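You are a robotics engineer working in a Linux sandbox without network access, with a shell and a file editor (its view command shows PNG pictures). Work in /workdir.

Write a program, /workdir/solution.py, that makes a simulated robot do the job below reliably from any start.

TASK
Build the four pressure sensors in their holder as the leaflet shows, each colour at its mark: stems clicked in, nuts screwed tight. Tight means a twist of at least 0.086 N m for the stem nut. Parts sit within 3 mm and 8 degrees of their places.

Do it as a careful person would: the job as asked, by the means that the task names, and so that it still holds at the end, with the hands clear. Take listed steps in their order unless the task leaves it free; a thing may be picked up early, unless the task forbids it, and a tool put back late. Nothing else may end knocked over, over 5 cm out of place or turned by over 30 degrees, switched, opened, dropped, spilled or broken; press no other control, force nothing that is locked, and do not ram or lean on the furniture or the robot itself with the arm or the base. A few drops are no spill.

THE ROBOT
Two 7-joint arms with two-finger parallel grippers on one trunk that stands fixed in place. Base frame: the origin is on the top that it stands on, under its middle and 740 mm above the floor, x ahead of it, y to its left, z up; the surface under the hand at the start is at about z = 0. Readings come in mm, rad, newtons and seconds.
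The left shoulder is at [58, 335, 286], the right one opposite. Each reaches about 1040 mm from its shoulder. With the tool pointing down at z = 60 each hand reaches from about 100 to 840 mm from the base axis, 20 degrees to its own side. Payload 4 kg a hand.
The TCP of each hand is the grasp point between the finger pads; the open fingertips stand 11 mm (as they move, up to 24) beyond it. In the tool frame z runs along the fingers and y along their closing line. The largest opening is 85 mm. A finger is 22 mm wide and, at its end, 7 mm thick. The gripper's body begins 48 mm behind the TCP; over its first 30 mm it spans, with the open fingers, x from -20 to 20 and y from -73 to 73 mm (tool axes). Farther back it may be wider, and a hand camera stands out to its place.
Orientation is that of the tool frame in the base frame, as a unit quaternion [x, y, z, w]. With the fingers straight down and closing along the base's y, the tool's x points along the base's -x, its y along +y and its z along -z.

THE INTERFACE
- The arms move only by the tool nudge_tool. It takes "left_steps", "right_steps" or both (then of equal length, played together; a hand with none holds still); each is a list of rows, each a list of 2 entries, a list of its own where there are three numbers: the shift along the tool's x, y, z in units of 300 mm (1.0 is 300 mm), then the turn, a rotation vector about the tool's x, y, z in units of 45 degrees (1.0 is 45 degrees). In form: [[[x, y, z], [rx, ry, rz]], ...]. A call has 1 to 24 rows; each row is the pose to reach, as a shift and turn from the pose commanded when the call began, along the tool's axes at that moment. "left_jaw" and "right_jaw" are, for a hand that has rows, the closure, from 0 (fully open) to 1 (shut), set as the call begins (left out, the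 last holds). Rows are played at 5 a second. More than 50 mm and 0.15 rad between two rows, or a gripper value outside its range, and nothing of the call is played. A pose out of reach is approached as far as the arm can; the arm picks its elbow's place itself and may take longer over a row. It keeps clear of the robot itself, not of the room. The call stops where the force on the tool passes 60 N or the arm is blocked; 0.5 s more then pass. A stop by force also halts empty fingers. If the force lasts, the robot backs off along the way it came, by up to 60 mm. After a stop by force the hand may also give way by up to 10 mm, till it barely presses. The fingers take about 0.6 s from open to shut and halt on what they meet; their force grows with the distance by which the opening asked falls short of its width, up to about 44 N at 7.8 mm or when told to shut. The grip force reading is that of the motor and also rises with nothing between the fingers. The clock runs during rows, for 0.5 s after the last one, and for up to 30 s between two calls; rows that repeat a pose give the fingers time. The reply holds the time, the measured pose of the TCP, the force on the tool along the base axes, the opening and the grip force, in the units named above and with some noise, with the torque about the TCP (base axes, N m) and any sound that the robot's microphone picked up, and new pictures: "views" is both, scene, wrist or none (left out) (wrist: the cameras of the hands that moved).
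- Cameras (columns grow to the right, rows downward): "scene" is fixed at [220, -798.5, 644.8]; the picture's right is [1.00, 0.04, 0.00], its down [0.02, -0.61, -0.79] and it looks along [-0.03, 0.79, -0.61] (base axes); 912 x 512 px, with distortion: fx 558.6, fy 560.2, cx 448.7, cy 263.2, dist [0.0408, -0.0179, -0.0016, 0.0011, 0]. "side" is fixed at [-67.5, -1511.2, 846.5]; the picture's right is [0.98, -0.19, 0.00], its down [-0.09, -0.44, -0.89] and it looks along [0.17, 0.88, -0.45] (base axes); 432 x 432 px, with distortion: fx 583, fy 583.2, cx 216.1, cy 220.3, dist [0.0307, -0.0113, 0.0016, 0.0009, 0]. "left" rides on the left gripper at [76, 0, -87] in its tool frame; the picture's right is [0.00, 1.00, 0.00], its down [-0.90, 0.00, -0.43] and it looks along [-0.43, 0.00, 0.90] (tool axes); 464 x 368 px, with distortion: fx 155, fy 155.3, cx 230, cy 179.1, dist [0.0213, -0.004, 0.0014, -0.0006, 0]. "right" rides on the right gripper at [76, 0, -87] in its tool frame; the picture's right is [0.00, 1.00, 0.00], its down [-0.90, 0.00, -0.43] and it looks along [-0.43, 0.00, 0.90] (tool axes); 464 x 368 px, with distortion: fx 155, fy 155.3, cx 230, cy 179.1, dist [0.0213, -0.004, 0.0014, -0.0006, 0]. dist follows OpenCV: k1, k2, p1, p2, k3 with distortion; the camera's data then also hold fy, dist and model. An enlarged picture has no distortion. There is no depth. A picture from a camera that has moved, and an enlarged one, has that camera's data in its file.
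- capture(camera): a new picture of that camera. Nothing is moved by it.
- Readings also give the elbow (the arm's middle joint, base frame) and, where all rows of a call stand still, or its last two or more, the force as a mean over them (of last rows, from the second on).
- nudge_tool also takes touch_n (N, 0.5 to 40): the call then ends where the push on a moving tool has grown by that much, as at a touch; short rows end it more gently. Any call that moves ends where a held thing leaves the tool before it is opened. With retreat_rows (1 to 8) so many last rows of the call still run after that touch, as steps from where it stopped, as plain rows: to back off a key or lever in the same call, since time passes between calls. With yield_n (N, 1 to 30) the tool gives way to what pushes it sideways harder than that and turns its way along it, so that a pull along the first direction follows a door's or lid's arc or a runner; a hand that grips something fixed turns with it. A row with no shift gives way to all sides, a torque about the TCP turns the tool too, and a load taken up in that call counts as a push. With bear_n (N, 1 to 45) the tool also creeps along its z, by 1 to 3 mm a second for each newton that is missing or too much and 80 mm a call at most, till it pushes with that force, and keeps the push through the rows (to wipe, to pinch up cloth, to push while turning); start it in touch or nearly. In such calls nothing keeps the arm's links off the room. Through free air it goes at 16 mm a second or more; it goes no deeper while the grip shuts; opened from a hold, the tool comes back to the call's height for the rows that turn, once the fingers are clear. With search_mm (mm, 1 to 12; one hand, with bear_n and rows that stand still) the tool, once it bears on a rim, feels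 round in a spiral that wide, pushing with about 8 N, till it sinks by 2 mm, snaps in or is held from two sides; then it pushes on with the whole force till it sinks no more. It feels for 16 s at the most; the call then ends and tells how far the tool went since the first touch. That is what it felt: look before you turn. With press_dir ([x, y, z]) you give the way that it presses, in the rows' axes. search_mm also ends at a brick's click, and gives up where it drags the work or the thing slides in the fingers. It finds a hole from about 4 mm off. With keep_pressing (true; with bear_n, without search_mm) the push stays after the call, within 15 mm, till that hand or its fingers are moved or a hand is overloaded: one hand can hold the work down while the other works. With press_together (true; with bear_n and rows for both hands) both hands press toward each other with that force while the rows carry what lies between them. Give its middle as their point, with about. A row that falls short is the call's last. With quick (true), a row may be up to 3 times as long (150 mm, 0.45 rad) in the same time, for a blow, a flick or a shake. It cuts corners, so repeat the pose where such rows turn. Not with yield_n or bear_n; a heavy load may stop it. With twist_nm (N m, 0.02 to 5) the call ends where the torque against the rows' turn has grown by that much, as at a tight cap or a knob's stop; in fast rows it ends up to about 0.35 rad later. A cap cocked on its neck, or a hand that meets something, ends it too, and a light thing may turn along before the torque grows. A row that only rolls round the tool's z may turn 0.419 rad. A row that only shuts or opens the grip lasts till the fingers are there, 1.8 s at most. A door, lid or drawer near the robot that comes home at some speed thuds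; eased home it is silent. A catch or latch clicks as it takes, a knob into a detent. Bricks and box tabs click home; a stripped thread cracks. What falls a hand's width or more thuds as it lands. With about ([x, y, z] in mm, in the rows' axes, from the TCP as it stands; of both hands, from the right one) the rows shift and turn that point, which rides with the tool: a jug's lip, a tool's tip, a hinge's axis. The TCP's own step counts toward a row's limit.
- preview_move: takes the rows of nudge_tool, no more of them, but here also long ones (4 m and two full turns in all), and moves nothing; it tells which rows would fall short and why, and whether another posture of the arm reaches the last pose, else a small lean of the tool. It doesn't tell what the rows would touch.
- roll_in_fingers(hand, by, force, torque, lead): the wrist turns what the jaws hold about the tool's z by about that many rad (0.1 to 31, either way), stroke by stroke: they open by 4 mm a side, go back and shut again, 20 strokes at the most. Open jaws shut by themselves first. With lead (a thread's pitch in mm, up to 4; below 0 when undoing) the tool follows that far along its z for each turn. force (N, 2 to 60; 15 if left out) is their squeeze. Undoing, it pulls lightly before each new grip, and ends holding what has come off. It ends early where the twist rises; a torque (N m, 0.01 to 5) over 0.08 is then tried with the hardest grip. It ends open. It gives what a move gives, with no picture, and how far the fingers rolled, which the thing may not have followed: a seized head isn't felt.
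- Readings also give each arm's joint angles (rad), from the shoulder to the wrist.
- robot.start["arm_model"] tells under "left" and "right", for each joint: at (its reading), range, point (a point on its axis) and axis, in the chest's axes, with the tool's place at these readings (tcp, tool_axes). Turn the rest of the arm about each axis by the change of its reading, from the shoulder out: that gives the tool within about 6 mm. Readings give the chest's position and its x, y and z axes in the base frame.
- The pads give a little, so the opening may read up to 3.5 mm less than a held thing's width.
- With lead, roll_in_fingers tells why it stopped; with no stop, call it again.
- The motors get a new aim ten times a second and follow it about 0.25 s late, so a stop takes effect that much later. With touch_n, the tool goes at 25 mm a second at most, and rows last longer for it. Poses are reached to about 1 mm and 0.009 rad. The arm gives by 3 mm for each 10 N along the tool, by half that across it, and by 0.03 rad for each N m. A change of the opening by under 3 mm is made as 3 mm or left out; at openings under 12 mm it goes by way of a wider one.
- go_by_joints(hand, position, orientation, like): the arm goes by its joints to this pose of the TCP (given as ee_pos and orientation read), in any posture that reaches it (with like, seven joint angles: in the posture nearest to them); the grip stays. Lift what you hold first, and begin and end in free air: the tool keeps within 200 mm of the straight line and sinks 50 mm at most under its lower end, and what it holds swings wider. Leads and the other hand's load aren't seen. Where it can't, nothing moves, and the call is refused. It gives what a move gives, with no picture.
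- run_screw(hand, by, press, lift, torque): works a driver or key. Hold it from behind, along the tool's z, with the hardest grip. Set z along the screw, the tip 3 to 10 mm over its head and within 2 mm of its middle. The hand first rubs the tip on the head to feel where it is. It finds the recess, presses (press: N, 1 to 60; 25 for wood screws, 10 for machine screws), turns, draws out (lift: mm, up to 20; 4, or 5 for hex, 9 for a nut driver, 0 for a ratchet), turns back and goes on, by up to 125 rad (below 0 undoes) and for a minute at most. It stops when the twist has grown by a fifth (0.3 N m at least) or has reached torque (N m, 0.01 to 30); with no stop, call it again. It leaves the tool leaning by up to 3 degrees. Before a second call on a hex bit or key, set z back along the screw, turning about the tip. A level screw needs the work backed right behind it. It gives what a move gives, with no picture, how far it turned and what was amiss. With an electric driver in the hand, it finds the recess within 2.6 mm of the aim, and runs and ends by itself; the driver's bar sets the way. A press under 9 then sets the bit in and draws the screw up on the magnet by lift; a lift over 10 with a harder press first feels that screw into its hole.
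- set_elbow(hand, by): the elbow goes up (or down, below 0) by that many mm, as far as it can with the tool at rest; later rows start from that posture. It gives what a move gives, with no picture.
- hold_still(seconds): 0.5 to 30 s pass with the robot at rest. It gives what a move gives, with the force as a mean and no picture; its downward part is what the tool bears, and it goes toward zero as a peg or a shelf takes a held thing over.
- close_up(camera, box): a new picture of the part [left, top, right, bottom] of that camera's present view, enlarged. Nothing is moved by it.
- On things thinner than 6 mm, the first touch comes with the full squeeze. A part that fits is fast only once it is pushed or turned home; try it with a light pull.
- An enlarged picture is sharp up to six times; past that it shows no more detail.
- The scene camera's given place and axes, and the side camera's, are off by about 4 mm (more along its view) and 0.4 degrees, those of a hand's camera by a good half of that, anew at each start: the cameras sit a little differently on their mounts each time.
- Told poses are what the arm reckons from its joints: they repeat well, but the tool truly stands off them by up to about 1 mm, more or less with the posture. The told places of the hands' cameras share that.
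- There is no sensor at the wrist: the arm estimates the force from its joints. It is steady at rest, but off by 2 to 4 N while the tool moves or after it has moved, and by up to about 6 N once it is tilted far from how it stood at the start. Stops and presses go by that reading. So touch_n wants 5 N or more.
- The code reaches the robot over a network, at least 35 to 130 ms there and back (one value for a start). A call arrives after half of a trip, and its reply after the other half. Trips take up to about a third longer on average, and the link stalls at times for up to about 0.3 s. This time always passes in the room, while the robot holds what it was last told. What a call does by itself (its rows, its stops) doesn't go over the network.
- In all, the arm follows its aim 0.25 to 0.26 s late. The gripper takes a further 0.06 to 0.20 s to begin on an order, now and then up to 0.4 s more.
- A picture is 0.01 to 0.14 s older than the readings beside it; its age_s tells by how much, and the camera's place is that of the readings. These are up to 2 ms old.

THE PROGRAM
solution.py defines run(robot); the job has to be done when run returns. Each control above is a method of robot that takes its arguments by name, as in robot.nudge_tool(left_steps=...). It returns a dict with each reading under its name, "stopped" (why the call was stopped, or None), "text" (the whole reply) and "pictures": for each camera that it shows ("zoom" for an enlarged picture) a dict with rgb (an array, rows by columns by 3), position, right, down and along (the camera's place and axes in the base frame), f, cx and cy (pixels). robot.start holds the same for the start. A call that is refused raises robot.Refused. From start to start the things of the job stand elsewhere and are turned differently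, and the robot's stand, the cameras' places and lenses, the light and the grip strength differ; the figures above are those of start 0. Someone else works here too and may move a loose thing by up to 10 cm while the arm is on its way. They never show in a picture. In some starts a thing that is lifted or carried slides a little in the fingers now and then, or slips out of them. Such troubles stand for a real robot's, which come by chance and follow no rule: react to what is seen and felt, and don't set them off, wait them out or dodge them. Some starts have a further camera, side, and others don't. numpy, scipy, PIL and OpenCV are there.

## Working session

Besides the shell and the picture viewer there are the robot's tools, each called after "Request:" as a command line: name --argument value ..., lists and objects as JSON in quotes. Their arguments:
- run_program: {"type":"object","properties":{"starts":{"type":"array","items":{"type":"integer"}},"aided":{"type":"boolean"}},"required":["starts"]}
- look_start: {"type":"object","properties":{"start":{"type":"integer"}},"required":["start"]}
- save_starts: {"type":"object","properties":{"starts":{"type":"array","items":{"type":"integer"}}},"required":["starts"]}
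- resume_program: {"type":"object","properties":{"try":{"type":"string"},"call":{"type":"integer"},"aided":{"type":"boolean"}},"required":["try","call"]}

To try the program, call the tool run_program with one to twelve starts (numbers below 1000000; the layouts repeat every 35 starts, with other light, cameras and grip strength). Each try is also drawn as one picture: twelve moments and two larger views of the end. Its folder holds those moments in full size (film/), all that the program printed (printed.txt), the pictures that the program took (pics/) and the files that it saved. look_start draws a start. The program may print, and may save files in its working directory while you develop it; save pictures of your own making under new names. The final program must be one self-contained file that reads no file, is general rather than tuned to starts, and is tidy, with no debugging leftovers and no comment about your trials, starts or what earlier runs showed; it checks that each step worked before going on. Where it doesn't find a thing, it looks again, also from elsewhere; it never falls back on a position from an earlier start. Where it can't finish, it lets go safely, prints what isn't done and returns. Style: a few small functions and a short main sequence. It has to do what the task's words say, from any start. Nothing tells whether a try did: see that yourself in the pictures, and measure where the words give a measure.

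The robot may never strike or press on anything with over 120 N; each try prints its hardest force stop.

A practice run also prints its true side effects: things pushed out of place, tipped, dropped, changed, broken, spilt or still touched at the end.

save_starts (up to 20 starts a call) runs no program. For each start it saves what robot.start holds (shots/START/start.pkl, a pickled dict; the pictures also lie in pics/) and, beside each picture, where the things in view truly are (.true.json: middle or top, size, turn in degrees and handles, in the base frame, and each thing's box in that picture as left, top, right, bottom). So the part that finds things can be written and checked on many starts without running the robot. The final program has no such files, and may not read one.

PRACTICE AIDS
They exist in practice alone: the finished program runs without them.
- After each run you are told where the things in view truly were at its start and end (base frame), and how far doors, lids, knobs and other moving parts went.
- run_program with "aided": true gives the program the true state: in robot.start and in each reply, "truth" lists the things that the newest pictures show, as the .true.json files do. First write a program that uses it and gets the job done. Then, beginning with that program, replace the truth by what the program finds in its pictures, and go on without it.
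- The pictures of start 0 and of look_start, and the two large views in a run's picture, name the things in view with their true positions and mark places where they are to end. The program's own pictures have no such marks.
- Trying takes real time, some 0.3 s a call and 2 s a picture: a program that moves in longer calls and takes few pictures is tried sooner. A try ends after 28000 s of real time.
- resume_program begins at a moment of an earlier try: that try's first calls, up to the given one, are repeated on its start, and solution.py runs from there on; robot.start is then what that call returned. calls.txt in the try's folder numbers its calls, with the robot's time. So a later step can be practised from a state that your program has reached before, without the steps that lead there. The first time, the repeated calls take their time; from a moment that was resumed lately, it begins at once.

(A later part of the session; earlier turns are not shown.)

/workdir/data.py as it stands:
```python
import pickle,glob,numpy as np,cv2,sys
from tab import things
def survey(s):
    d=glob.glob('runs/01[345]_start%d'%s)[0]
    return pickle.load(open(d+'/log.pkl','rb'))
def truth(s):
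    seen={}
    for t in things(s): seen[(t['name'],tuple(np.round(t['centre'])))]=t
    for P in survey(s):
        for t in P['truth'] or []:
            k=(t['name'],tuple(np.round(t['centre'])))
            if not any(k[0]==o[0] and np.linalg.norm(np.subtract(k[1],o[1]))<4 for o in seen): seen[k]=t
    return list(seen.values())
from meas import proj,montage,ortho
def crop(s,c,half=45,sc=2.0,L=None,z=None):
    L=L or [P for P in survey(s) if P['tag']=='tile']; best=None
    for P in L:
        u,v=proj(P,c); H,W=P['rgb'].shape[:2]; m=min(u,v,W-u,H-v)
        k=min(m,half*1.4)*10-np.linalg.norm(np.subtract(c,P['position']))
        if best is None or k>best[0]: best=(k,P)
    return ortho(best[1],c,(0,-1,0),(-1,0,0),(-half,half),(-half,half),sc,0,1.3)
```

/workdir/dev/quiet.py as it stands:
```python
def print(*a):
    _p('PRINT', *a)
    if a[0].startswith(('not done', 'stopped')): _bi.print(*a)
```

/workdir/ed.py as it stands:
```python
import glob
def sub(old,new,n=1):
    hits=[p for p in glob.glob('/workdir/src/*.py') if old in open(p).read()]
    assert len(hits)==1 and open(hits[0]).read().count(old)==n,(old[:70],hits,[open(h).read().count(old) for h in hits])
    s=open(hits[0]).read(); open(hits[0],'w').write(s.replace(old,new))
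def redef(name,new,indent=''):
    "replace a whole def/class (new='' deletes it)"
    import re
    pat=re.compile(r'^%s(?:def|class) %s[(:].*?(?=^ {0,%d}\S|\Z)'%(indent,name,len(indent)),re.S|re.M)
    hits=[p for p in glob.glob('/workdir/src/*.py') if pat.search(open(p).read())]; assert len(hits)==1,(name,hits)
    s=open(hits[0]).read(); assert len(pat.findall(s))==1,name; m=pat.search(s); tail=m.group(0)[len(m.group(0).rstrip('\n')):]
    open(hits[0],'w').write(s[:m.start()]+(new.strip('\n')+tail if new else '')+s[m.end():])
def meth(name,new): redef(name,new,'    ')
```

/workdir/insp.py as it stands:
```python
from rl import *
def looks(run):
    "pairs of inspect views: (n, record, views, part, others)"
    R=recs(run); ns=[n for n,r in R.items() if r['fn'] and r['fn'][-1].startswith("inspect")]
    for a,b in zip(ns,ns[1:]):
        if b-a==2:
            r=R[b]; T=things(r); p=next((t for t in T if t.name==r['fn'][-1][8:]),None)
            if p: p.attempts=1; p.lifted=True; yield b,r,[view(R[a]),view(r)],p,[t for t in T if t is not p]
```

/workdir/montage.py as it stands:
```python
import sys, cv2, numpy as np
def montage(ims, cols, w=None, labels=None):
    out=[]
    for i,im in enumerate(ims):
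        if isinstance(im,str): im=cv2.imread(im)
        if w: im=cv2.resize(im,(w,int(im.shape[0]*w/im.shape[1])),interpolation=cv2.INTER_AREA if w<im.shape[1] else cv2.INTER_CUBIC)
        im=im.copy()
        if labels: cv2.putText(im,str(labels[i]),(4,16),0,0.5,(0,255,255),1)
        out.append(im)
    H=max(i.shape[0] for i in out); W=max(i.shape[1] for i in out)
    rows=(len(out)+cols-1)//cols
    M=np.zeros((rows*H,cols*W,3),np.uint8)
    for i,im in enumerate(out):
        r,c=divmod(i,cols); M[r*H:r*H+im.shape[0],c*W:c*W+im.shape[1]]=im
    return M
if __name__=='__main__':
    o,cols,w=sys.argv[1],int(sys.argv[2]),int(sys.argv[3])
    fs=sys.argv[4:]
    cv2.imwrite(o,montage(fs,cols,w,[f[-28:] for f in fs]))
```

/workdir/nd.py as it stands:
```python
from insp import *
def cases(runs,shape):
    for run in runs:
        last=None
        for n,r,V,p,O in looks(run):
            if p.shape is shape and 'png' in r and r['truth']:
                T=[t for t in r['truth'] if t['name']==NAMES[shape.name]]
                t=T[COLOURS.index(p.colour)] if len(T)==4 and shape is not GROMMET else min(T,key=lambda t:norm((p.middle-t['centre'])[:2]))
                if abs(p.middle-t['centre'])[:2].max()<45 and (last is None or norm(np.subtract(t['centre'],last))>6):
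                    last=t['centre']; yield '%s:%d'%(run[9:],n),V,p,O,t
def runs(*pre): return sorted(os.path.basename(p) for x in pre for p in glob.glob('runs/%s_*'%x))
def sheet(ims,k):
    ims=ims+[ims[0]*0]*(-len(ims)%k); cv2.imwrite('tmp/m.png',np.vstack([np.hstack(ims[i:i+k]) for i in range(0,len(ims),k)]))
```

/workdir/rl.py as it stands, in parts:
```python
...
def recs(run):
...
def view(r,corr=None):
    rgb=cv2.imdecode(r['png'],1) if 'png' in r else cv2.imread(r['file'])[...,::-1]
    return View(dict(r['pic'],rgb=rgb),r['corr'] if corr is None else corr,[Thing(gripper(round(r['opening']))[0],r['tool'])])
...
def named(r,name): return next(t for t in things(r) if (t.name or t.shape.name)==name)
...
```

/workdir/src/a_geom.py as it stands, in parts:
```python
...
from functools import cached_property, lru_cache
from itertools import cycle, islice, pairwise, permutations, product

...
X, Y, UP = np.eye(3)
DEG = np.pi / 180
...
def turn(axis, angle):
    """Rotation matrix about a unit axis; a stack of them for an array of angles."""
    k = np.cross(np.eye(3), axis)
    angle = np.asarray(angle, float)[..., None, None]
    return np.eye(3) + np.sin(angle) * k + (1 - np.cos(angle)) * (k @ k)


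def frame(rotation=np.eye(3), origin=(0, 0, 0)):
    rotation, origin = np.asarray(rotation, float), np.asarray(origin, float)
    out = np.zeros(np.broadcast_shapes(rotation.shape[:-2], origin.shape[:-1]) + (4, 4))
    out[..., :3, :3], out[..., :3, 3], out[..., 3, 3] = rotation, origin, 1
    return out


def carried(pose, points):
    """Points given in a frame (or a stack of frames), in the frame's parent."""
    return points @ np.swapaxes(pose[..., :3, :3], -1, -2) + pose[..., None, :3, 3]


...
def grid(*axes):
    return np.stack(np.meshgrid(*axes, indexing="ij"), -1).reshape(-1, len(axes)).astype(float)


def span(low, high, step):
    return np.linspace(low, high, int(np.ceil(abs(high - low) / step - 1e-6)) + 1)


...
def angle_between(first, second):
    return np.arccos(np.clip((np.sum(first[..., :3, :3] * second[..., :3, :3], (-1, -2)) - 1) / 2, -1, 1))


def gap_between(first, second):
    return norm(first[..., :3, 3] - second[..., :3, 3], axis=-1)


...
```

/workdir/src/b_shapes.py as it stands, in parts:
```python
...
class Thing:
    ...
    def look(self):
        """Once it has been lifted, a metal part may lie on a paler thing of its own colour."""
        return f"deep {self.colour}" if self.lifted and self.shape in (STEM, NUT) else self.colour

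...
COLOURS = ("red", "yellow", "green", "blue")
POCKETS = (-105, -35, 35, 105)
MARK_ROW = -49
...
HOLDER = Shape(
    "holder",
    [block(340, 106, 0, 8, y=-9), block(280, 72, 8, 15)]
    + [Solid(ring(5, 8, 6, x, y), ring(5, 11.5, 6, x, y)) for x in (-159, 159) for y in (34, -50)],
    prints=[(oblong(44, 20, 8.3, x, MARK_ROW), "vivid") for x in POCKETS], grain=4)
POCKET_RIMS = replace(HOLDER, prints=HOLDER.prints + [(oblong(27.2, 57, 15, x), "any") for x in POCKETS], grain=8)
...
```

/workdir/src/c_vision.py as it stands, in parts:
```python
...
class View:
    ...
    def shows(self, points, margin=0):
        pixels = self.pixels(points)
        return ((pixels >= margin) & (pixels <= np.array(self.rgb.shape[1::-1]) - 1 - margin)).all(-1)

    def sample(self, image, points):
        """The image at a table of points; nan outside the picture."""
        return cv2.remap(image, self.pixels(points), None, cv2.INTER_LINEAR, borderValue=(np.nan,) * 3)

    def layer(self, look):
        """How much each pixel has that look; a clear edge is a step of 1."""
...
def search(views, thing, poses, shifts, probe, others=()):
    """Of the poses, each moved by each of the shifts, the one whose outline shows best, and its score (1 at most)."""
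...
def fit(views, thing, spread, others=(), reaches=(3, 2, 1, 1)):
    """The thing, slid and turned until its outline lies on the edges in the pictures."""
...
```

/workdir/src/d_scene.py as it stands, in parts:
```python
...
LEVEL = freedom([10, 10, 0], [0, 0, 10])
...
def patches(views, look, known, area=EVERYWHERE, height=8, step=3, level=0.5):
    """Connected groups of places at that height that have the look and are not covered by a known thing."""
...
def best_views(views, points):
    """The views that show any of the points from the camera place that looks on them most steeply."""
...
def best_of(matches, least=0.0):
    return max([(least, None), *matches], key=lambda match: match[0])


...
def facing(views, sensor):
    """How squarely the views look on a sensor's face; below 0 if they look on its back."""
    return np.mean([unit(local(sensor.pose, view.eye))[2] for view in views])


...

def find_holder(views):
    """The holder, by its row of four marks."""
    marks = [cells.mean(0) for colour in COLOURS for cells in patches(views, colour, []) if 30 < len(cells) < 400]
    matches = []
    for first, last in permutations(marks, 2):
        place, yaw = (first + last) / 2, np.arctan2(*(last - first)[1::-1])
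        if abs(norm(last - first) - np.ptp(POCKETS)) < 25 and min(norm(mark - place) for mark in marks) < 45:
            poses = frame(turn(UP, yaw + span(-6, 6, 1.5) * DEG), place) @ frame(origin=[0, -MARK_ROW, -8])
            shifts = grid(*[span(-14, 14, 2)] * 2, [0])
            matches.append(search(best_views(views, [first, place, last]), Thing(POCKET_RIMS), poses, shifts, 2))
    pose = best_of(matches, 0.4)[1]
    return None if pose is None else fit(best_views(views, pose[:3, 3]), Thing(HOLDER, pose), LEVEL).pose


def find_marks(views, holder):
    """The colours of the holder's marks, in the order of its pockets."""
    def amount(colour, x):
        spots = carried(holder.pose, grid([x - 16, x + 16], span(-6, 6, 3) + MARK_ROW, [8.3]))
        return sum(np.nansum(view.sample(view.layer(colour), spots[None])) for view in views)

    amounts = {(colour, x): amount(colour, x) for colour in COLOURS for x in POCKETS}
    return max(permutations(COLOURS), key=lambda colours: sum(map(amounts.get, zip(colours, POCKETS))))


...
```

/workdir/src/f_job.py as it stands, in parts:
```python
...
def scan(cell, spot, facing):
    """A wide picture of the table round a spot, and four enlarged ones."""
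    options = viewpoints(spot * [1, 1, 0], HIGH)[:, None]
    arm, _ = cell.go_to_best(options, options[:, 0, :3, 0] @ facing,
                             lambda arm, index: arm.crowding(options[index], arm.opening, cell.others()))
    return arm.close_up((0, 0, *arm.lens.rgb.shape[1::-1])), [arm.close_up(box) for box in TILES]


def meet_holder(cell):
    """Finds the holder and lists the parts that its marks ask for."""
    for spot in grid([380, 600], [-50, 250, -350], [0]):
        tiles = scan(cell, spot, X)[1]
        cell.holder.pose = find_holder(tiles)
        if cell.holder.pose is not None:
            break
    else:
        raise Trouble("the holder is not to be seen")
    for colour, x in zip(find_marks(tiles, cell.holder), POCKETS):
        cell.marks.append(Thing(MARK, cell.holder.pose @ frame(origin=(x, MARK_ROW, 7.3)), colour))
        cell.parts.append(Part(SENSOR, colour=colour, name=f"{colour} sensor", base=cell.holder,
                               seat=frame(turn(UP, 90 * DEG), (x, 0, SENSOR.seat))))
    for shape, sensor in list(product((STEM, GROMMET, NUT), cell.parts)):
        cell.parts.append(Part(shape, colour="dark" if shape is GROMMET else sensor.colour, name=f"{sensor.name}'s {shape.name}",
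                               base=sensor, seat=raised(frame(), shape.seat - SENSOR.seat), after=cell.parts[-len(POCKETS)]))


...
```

View /workdir/tmp/m.png

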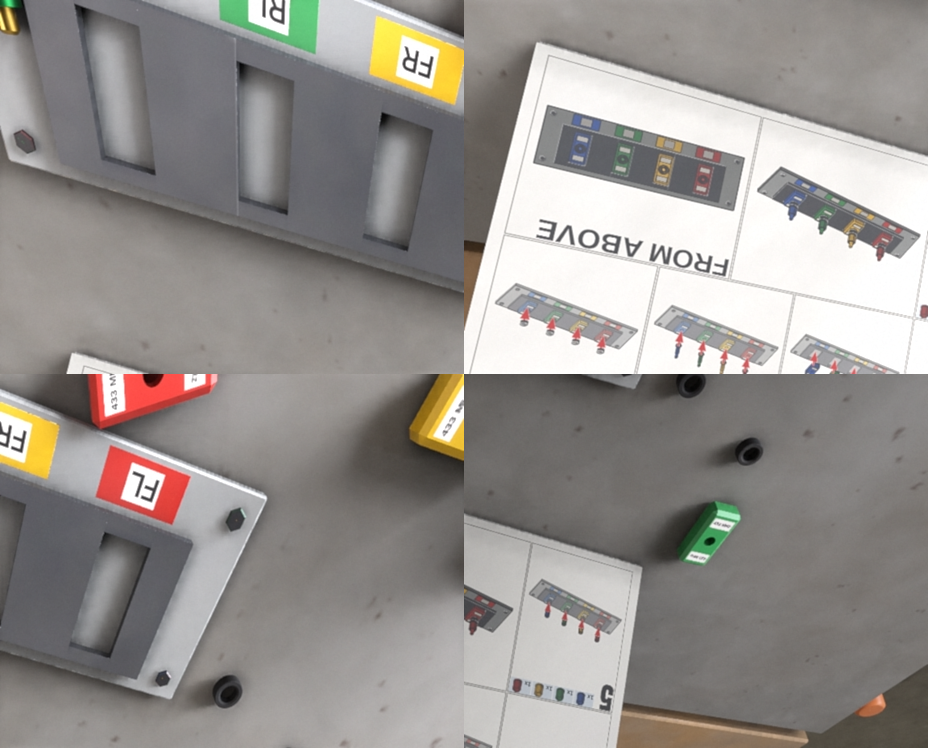

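```bash
cd /workdir && python3 - <<'E'
from ed import *
redef('find_holder','''
def find_holder(views):
    """The holder, by any two of its marks; it counts only once the pictures take in all four."""
    marks = [cells.mean(0) for colour in COLOURS for cells in patches(views, colour, []) if 30 < len(cells) < 400]
    matches, row = [], grid(POCKETS, [MARK_ROW], [8])
    for (first, last), (left, right) in product(permutations(marks, 2), combinations(row, 2)):
        if abs(norm(last - first) / norm(right - left) - 1) < 0.13:
            yaws = np.arctan2(*(last - first)[1::-1]) + span(-6, 6, 1.5) * DEG
            poses = frame(turn(UP, yaws), (first + last) / 2) @ frame(origin=-(left + right) / 2)
            shifts = grid(*[span(-14, 14, 2)] * 2, [0])
            matches.append(search(best_views(views, carried(poses[4], row)), Thing(POCKET_RIMS), poses, shifts, 2))
    pose = best_of(matches, 0.4)[1]
    if pose is not None and np.any([view.shows(carried(pose, row), 10) for view in views], 0).all():
        return fit(best_views(views, carried(pose, row)), Thing(HOLDER, pose), LEVEL).pose
''')
sub('import cycle,','import combinations, cycle,')
sub('''    for spot in grid([380, 600], [-50, 250, -350], [0]):
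        tiles = scan(cell, spot, X)[1]
''','''    tiles = []
    for y, x in product((-50, -280, 180), (320, 520, 200)):
        tiles += scan(cell, np.array([x, y, 0]), X)[1]
''')
E
cat > tmp/a.py <<'E'
from nd import *
import lib
bo=lib.best_of
def spy(m,l=0.0):
    if l==0.4 and m:
        b=bo(m); spy.s=(b[0],max([x[0] for x in m if x[1] is not None and (gap_between(x[1],b[1])>30 or angle_between(x[1],b[1])>1)]+[0]))
    return bo(m,l)
lib.best_of=spy
for run in runs('027','028','029'):
    R=recs(run); L=[r for r in R.values() if r['fn'] and r['fn'][0][:4] in('meet','surv') and r['pic']['f']>200 and 'file' in r]
    if not L: continue
    try: H=named(list(R.values())[-1],'holder').pose
    except StopIteration: H=frame(origin=(280,-128,0))
    out=[]
    for i in range(0,min(len(L),28),4):
        spy.s=(0,0); p=find_holder([view(r) for r in L[i:i+4]]); out.append(('-' if p is None else 'e%.0f'%gap_between(p,H))+'(%.2f %.2f)'%spy.s)
    print(run[9:],*out)
E
python3 - < tmp/a.py | sed 's/0\././g'; for s in 37 42 45 53 58 61 63; do echo == $s; grep PRINT runs/029_start$s/log.txt | grep -v "not done" | sed -e 's/^ *\([0-9]*\) *[0-9.]* *PRINT/\1/; s/ sensor.s//' | cut -c1-90 ; done
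```

```text
1 e1(.87 .77) -(.24 .23) -(.32 .28) e1(.84 .73) e0(.83 .70) -(.24 .21) -(.23 .22)
11 e0(.89 .70) -(.47 .40) -(.29 .27) e0(.91 .74) e0(.87 .72) -(.23 .22) -(.28 .24)
12 e1(.87 .71) -(.26 .24) -(.27 .22) e0(.80 .65) e0(.81 .63) -(.18 .17) -(.23 .20)
16 e3(.81 .67) -(.46 .36) -(.00 .00) e3(.84 .70) e2(.85 .70) -(.25 .24) -(.28 .26)
17 e1(.90 .76) -(.17 .16) -(.29 .28) e1(.89 .73) e1(.91 .78) -(.29 .25) -(.33 .32)
19 e1(.78 .77) -(.20 .20) -(.23 .22) e0(.68 .56) e1(.69 .56) -(.21 .20) -(.25 .23)
20 e1(.84 .69) -(.48 .39) -(.00 .00) e1(.87 .72) e1(.85 .70) -(.24 .23) -(.27 .26)
21 e0(.88 .68) -(.52 .42) -(.27 .23) e1(.83 .67) e1(.85 .68) -(.26 .24) -(.32 .27)
37 e1(.68 .60) -(.46 .39) -(.21 .16) e0(.86 .72) e0(.85 .71) -(.30 .29) -(.28 .28)
42 e1(.94 .81) -(.25 .22) -(.32 .32) e1(.90 .78) e1(.88 .75) -(.29 .23) -(.27 .26)
45 e1(.88 .66) e2(.71 .59) -(.31 .30) e1(.85 .70) e0(.89 .72) -(.35 .33) -(.29 .27)
53 e1(.83 .69) -(.66 .53) -(.20 .17) e1(.80 .68) e1(.83 .69) -(.33 .27) -(.64 .54)
58 e1(.86 .72) -(.24 .21) -(.00 .00) e1(.76 .64) e1(.83 .67) -(.21 .20) -(.25 .24)
60 -(.72 .62) -(.00 .00) -(.23 .23) -(.24 .20) -(.00 .00) -(.00 .00)
61 e2(.75 .64) -(.46 .38) -(.24 .24) e2(.74 .61) e2(.77 .63) -(.20 .16) -(.25 .21)
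63 e2(.72 .64) -(.47 .37) -(.26 .24) e1(.92 .77) e1(.88 .75) -(.27 .26) -(.24 .23)
== 37
229 yellow stem: no hand can get at it
302 yellow stem: the right arm fell short (out of reach)
312 yellow stem: no hand can get at it
== 42
316 green stem: the fingers did not get hold of it
521 blue grommet: it is no longer there
535 blue grommet: the fingers did not get hold of it
== 45
233 red stem: it slipped out of the fingers
249 red stem: the fingers did not get hold of it
262 red stem: the fingers did not get hold of it
276 red stem: the fingers did not get hold of it
291 red stem: the fingers did not get hold of it
301 red stem: it is no longer there
== 53
323 green stem: it slipped out of the fingers
452 red grommet: it is no longer there
== 58
100 red sensor: it slipped out of the fingers
142 yellow sensor: it slipped out of the fingers
171 yellow sensor: it slipped out of the fingers
227 green sensor: it slipped out of the fingers
482 red grommet: its top is -4 mm off its height
565 red grommet: the fingers did not get hold of it
== 61
186 blue sensor: it slipped out of the fingers
396 red grommet: it is no longer there
== 63
185 red stem: no hand can get at it
337 red stem: no hand can get at it
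348 red stem: no hand can get at it
```

```bash
cd /workdir && python3 - <<'E'
from ed import *
redef('find_holder','''
def tints(views, pose, look):
    """How much each mark of a holder at that pose has the look."""
    spots = carried(pose, grid(POCKETS, [MARK_ROW], [8.3])[:, None] + grid([-16, 16], span(-6, 6, 3), [0]))
    return np.max([np.nan_to_num(view.sample(view.layer(look), spots)) for view in views], 0).mean(1)


def find_holder(views):
    """The holder, as any two marks suggest it and all four confirm it."""
    marks = [cells.mean(0) for colour in COLOURS for cells in patches(views, colour, []) if 30 < len(cells) < 400]
    matches, row = [], grid(POCKETS, [MARK_ROW], [8])
    for (first, last), (left, right) in product(permutations(marks, 2), combinations(row, 2)):
        if abs(norm(last - first) / norm(right - left) - 1) < 0.13:
            yaws = np.arctan2(*(last - first)[1::-1]) + span(-6, 6, 1.5) * DEG
            poses = frame(turn(UP, yaws), (first + last) / 2) @ frame(origin=-(left + right) / 2)
            shifts = grid(*[span(-14, 14, 2)] * 2, [0])
            matches.append(search(best_views(views, carried(poses[0], row)), Thing(POCKET_RIMS), poses, shifts, 2))
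    pose = best_of([(score, pose) for score, pose in matches if score > 0.4 and tints(views, pose, "vivid").min() > 0.55])[1]
    return None if pose is None else fit(best_views(views, carried(pose, row)), Thing(HOLDER, pose), LEVEL).pose
''')
redef('find_marks','''
def find_marks(views, holder):
    """The colours of the holder's marks, in the order of its pockets."""
    amounts = {colour: tints(views, holder.pose, colour) for colour in COLOURS}
    return max(permutations(COLOURS), key=lambda colours: np.trace([amounts[colour] for colour in colours]))
''')
E
sed -i "s/if l==0.4 and m:/if sys._getframe(1).f_code.co_name=='find_holder' and m:/; s/gap_between(p,H))+/gap_between(p,H)+' %.2f'%tints([view(r) for r in L[i:i+4]],p,'vivid').min())+/" tmp/a.py;  python3 - < tmp/a.py | sed 's/0\././g; s/-(.00 .00)/-/g'; ./lg 029_start58 466 482 150 | grep -E "nudge|track red gr|tilt"| sed "s/ sensor's//; s/'//g"; ./ev 029_start58 482 600 | head -24; ./ev 029_start45 233 330 | grep -v build_in;  ./lg 029_start45 240 291 150 | grep -E "< reach|jaw|TOUCH"| sed "s/ sensor's//; s/'//g"
```

```text
1 e1 1.00(.87 .57) - - e1 1.00(.84 .46) e0 1.00(.83 .48) - -
11 e0 1.00(.88 .63) - - e0 1.00(.91 .52) e0 1.00(.87 .56) - -
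12 e1 1.00(.87 .58) - - e0 1.00(.80 .45) e0 1.00(.81 .49) - -
16 e3 1.00(.81 .60) - - e3 1.00(.84 .47) e2 1.00(.85 .54) - -
17 e1 1.00(.90 .60) - - e1 1.00(.89 .49) e1 1.00(.91 .55) - -
19 e1 1.00(.78 .62) - - e0 1.00(.68 .50) e1 1.00(.69 .51) - -
20 e1 1.00(.84 .57) - - e1 1.00(.87 .44) e1 1.00(.85 .51) - -
21 e0 1.00(.86 .60) - - e1 1.00(.83 .45) e1 1.00(.85 .49) - -
37 e1 1.00(.68 .53) - - e0 1.00(.86 .48) e0 1.00(.85 .52) - -
42 e1 1.00(.94 .54) - - e1 1.00(.90 .48) e1 1.00(.88 .50) - -
45 e1 1.00(.88 .57) - - e1 1.00(.85 .45) e0 1.00(.89 .55) - -
53 e1 1.00(.86 .58) - - e1 1.00(.80 .45) e1 1.00(.83 .51) - -
58 e1 1.00(.86 .55) - - e1 1.00(.76 .48) e1 1.00(.83 .54) - -
60 - - - - - -
61 e2 1.00(.75 .61) - - e2 1.00(.74 .47) e2 1.00(.77 .52) - -
63 e2 1.00(.72 .50) - - e1 1.00(.92 .50) e1 1.00(.88 .50) - -
 466 711.8 . nudge r 21 {touch_n: 6} [215.8 110.4 25.7] F [-0.1 0.3 0.2] Tz 0.08 o27.3 g0 
 467 713.4 . nudge r 3 {right_jaw: 0.82} [215.8 110.4 25.8] F [-0.2 0.3 0.5] Tz 0.08 o15.9 g2 
 469 716.2 . nudge r 10 [379.5 76.5 116.9] F [-0.5 -0.5 0.9] Tz 0.00 o15.1 g0 
 469 716.2 tilt 0 q [0.96 0.68 0.09 1.53 -0.07 0.93 -0.07]
 471 717.5 . nudge r 3 [379. 74.2 100.8] F [-1. -0.4 0.2] Tz 0.05 o15.1 g0 
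 472 723.0 . nudge r 24 {touch_n: 6} [379.2 74. 56.2] F [-0.2 -0.9 0.7] Tz 0.02 o15.1 g0 
 473 724.4 . nudge r 4 {touch_n: 6} [379. 74.6 50.9] F [0. 0.3 0.4] Tz 0.12 o15.1 g0 
 474 725.8 . nudge r 3 {right_jaw: 0.69} [379. 74.5 50.9] F [-0.1 0.3 0.3] Tz 0.12 o26.5 g0 
 476 728.0 . nudge r 7 [379.3 74. 108.9] F [0.3 0.2 -0.8] Tz 0.05 o26.5 g0 
 477 729.4 . nudge r 3 {right_jaw: 0.84} [379.3 74. 108.9] F [0.2 0.1 -1. ] Tz 0.05 o13.2 g0 
 479 730.7 . nudge r 3 [379.7 74.2 101.5] F [0.3 0.5 0. ] Tz 0.23 o13.2 g0 
 479 730.7 tilt 0 q [0.96 0.7 0.1 1.55 -0.09 0.9 -0.05]
 480 736.1 . nudge r 24 {touch_n: 6} [379.5 74.6 56.5] F [0.2 -0.8 0.8] Tz 0.05 o13.2 g0 
 481 737.0 . nudge r 1 {touch_n: 6} [379.6 74.7 56.9] F [0.3 -0.8 1. ] Tz 0.05 o13.2 g0 
 482 738.2 . nudge r 3 [380.1 74.2 81.5] F [-0.1 -1.3 0. ] Tz 0.02 o13.2 g0 
482 TROUBLE its top is -4 mm off its height
482 > build_in red grommet
488 < seen 0.34 red grommet  [327.8 77.4 16.9] ax[0.14 -0.99 0. ] 
498 < find_part red grommet 0.50 [572.5 137.5 8.9] ax[0.17 -0.98 0. ]
503 < find_part red grommet 0.19 [541.6 135.9 8.9] ax[-0.04 -1. 0. ]
549 < find_part red grommet 0.81 [71. 119.4 8.9] ax[0.11 0.99 0. ] 
556 < seen 0.70 red grommet  [72.7 119.4 8.9] ax[0.12 0.99 0. ] 
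565 TROUBLE the fingers did not get hold of it
565 > build_in red grommet
570 < seen 0.73 red grommet  [71.4 119.4 8.9] ax[0.11 0.99 0. ] 
580 < carry [236.1 82.2 8.9],False
583 > build_in red grommet
589 < seen 0.86 red grommet  [241.1 81.5 8.9] ax[0.86 -0.5 0. ] 
600 < carry [379.7 75.3 28. ],True 
233 TROUBLE it slipped out of the fingers
241 < seen 0.56 red stem  [383.4 -22.2 43. ] ax[0. 0. 1.] 
249 TROUBLE the fingers did not get hold of it
254 < seen 0.48 red stem  [380.9 -19.6 43. ] ax[0. 0. 1.] 
262 TROUBLE the fingers did not get hold of it
267 < seen 0.47 red stem  [384.2 -22.3 43. ] ax[0. 0. 1.] 
276 TROUBLE the fingers did not get hold of it
282 < seen 0.48 red stem  [374.5 -21.8 43. ] ax[0. 0. 1.] 
291 TROUBLE the fingers did not get hold of it
296 < seen 0.48 red stem  [384.6 -21.5 43. ] ax[0. 0. 1.] 
301 TROUBLE it is no longer there
306 < seen 0.35 red stem  [374.6 -26.7 43. ] ax[0. 0. 1.] 
316 < find_part red stem 0.92 [425.9 58.5 6.4] ax[-0.94 0.32 -0.1 ] 
322 < seen 0.95 red stem  [425. 57.4 6.4] ax[-0.94 0.32 -0.1 ] 
 244 367.9 . nudge r 3 {right_jaw: 0.74} [383.3 -22.5 104.8] F [2.6 0.4 0.3] Tz -0.03 o20.5 g0 
 244 367.9 < reach_for red stem right,[0. 0. 50.8],10.00 cpu2.2
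 248 375.6 . nudge r 3 {right_jaw: 0.99} [384.3 -22.6 66.8] F [1.4 -1.3 0.7] Tz -0.03 o0.0 g34 
 249 377.2 . nudge r 3 {right_jaw: 0.82} [384.3 -22.5 66.8] F [1.5 -1.3 0.7] Tz -0.04 o14.9 g0 
 257 387.1 . nudge r 3 {right_jaw: 0.74} [380.3 -20.1 104.7] F [0.5 -0.8 0.5] Tz -0.01 o21.9 g0 
 257 387.1 < reach_for red stem right,[0. 0. 50.8],10.00 
 261 394.7 . nudge r 3 {right_jaw: 0.99} [385.2 -22.1 67.1] F [0.1 -1. -0.7] Tz 0.15 o0.0 g34 
 262 396.1 . nudge r 3 {right_jaw: 0.82} [385.2 -22.1 67.1] F [0.1 -1. -0.8] Tz 0.13 o14.9 g0 
 271 407.1 . nudge r 3 {right_jaw: 0.74} [384.7 -22.6 97.1] F [0.9 -1.8 -0.2] Tz 0.00 o21.9 g0 
 271 407.1 < reach_for red stem right,[0. 0. 42.8],10.00 
 275 415.0 . nudge r 3 {right_jaw: 0.99} [384.4 -17.6 58.9] F [1.2 -1. -0.4] Tz -0.07 o0.0 g34 
 276 416.6 . nudge r 3 {right_jaw: 0.82} [384.4 -17.6 58.9] F [1.1 -1.1 -0.4] Tz -0.05 o14.9 g0 
 286 429.2 . nudge r 3 {right_jaw: 0.74} [374.6 -21.9 105.2] F [0.4 -1.3 -1. ] Tz -0.09 o21.9 g0 
 286 429.2 < reach_for red stem right,[0. 0. 50.8],10.00 
 290 437.2 . nudge r 3 {right_jaw: 0.99} [375.8 -21.9 66.6] F [2. 0.3 -0.2] Tz 0.10 o0.0 g34 
 291 438.6 . nudge r 3 {right_jaw: 0.82} [375.8 -21.9 66.7] F [2.1 0.3 -0.2] Tz 0.10 o14.9 g0 
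```

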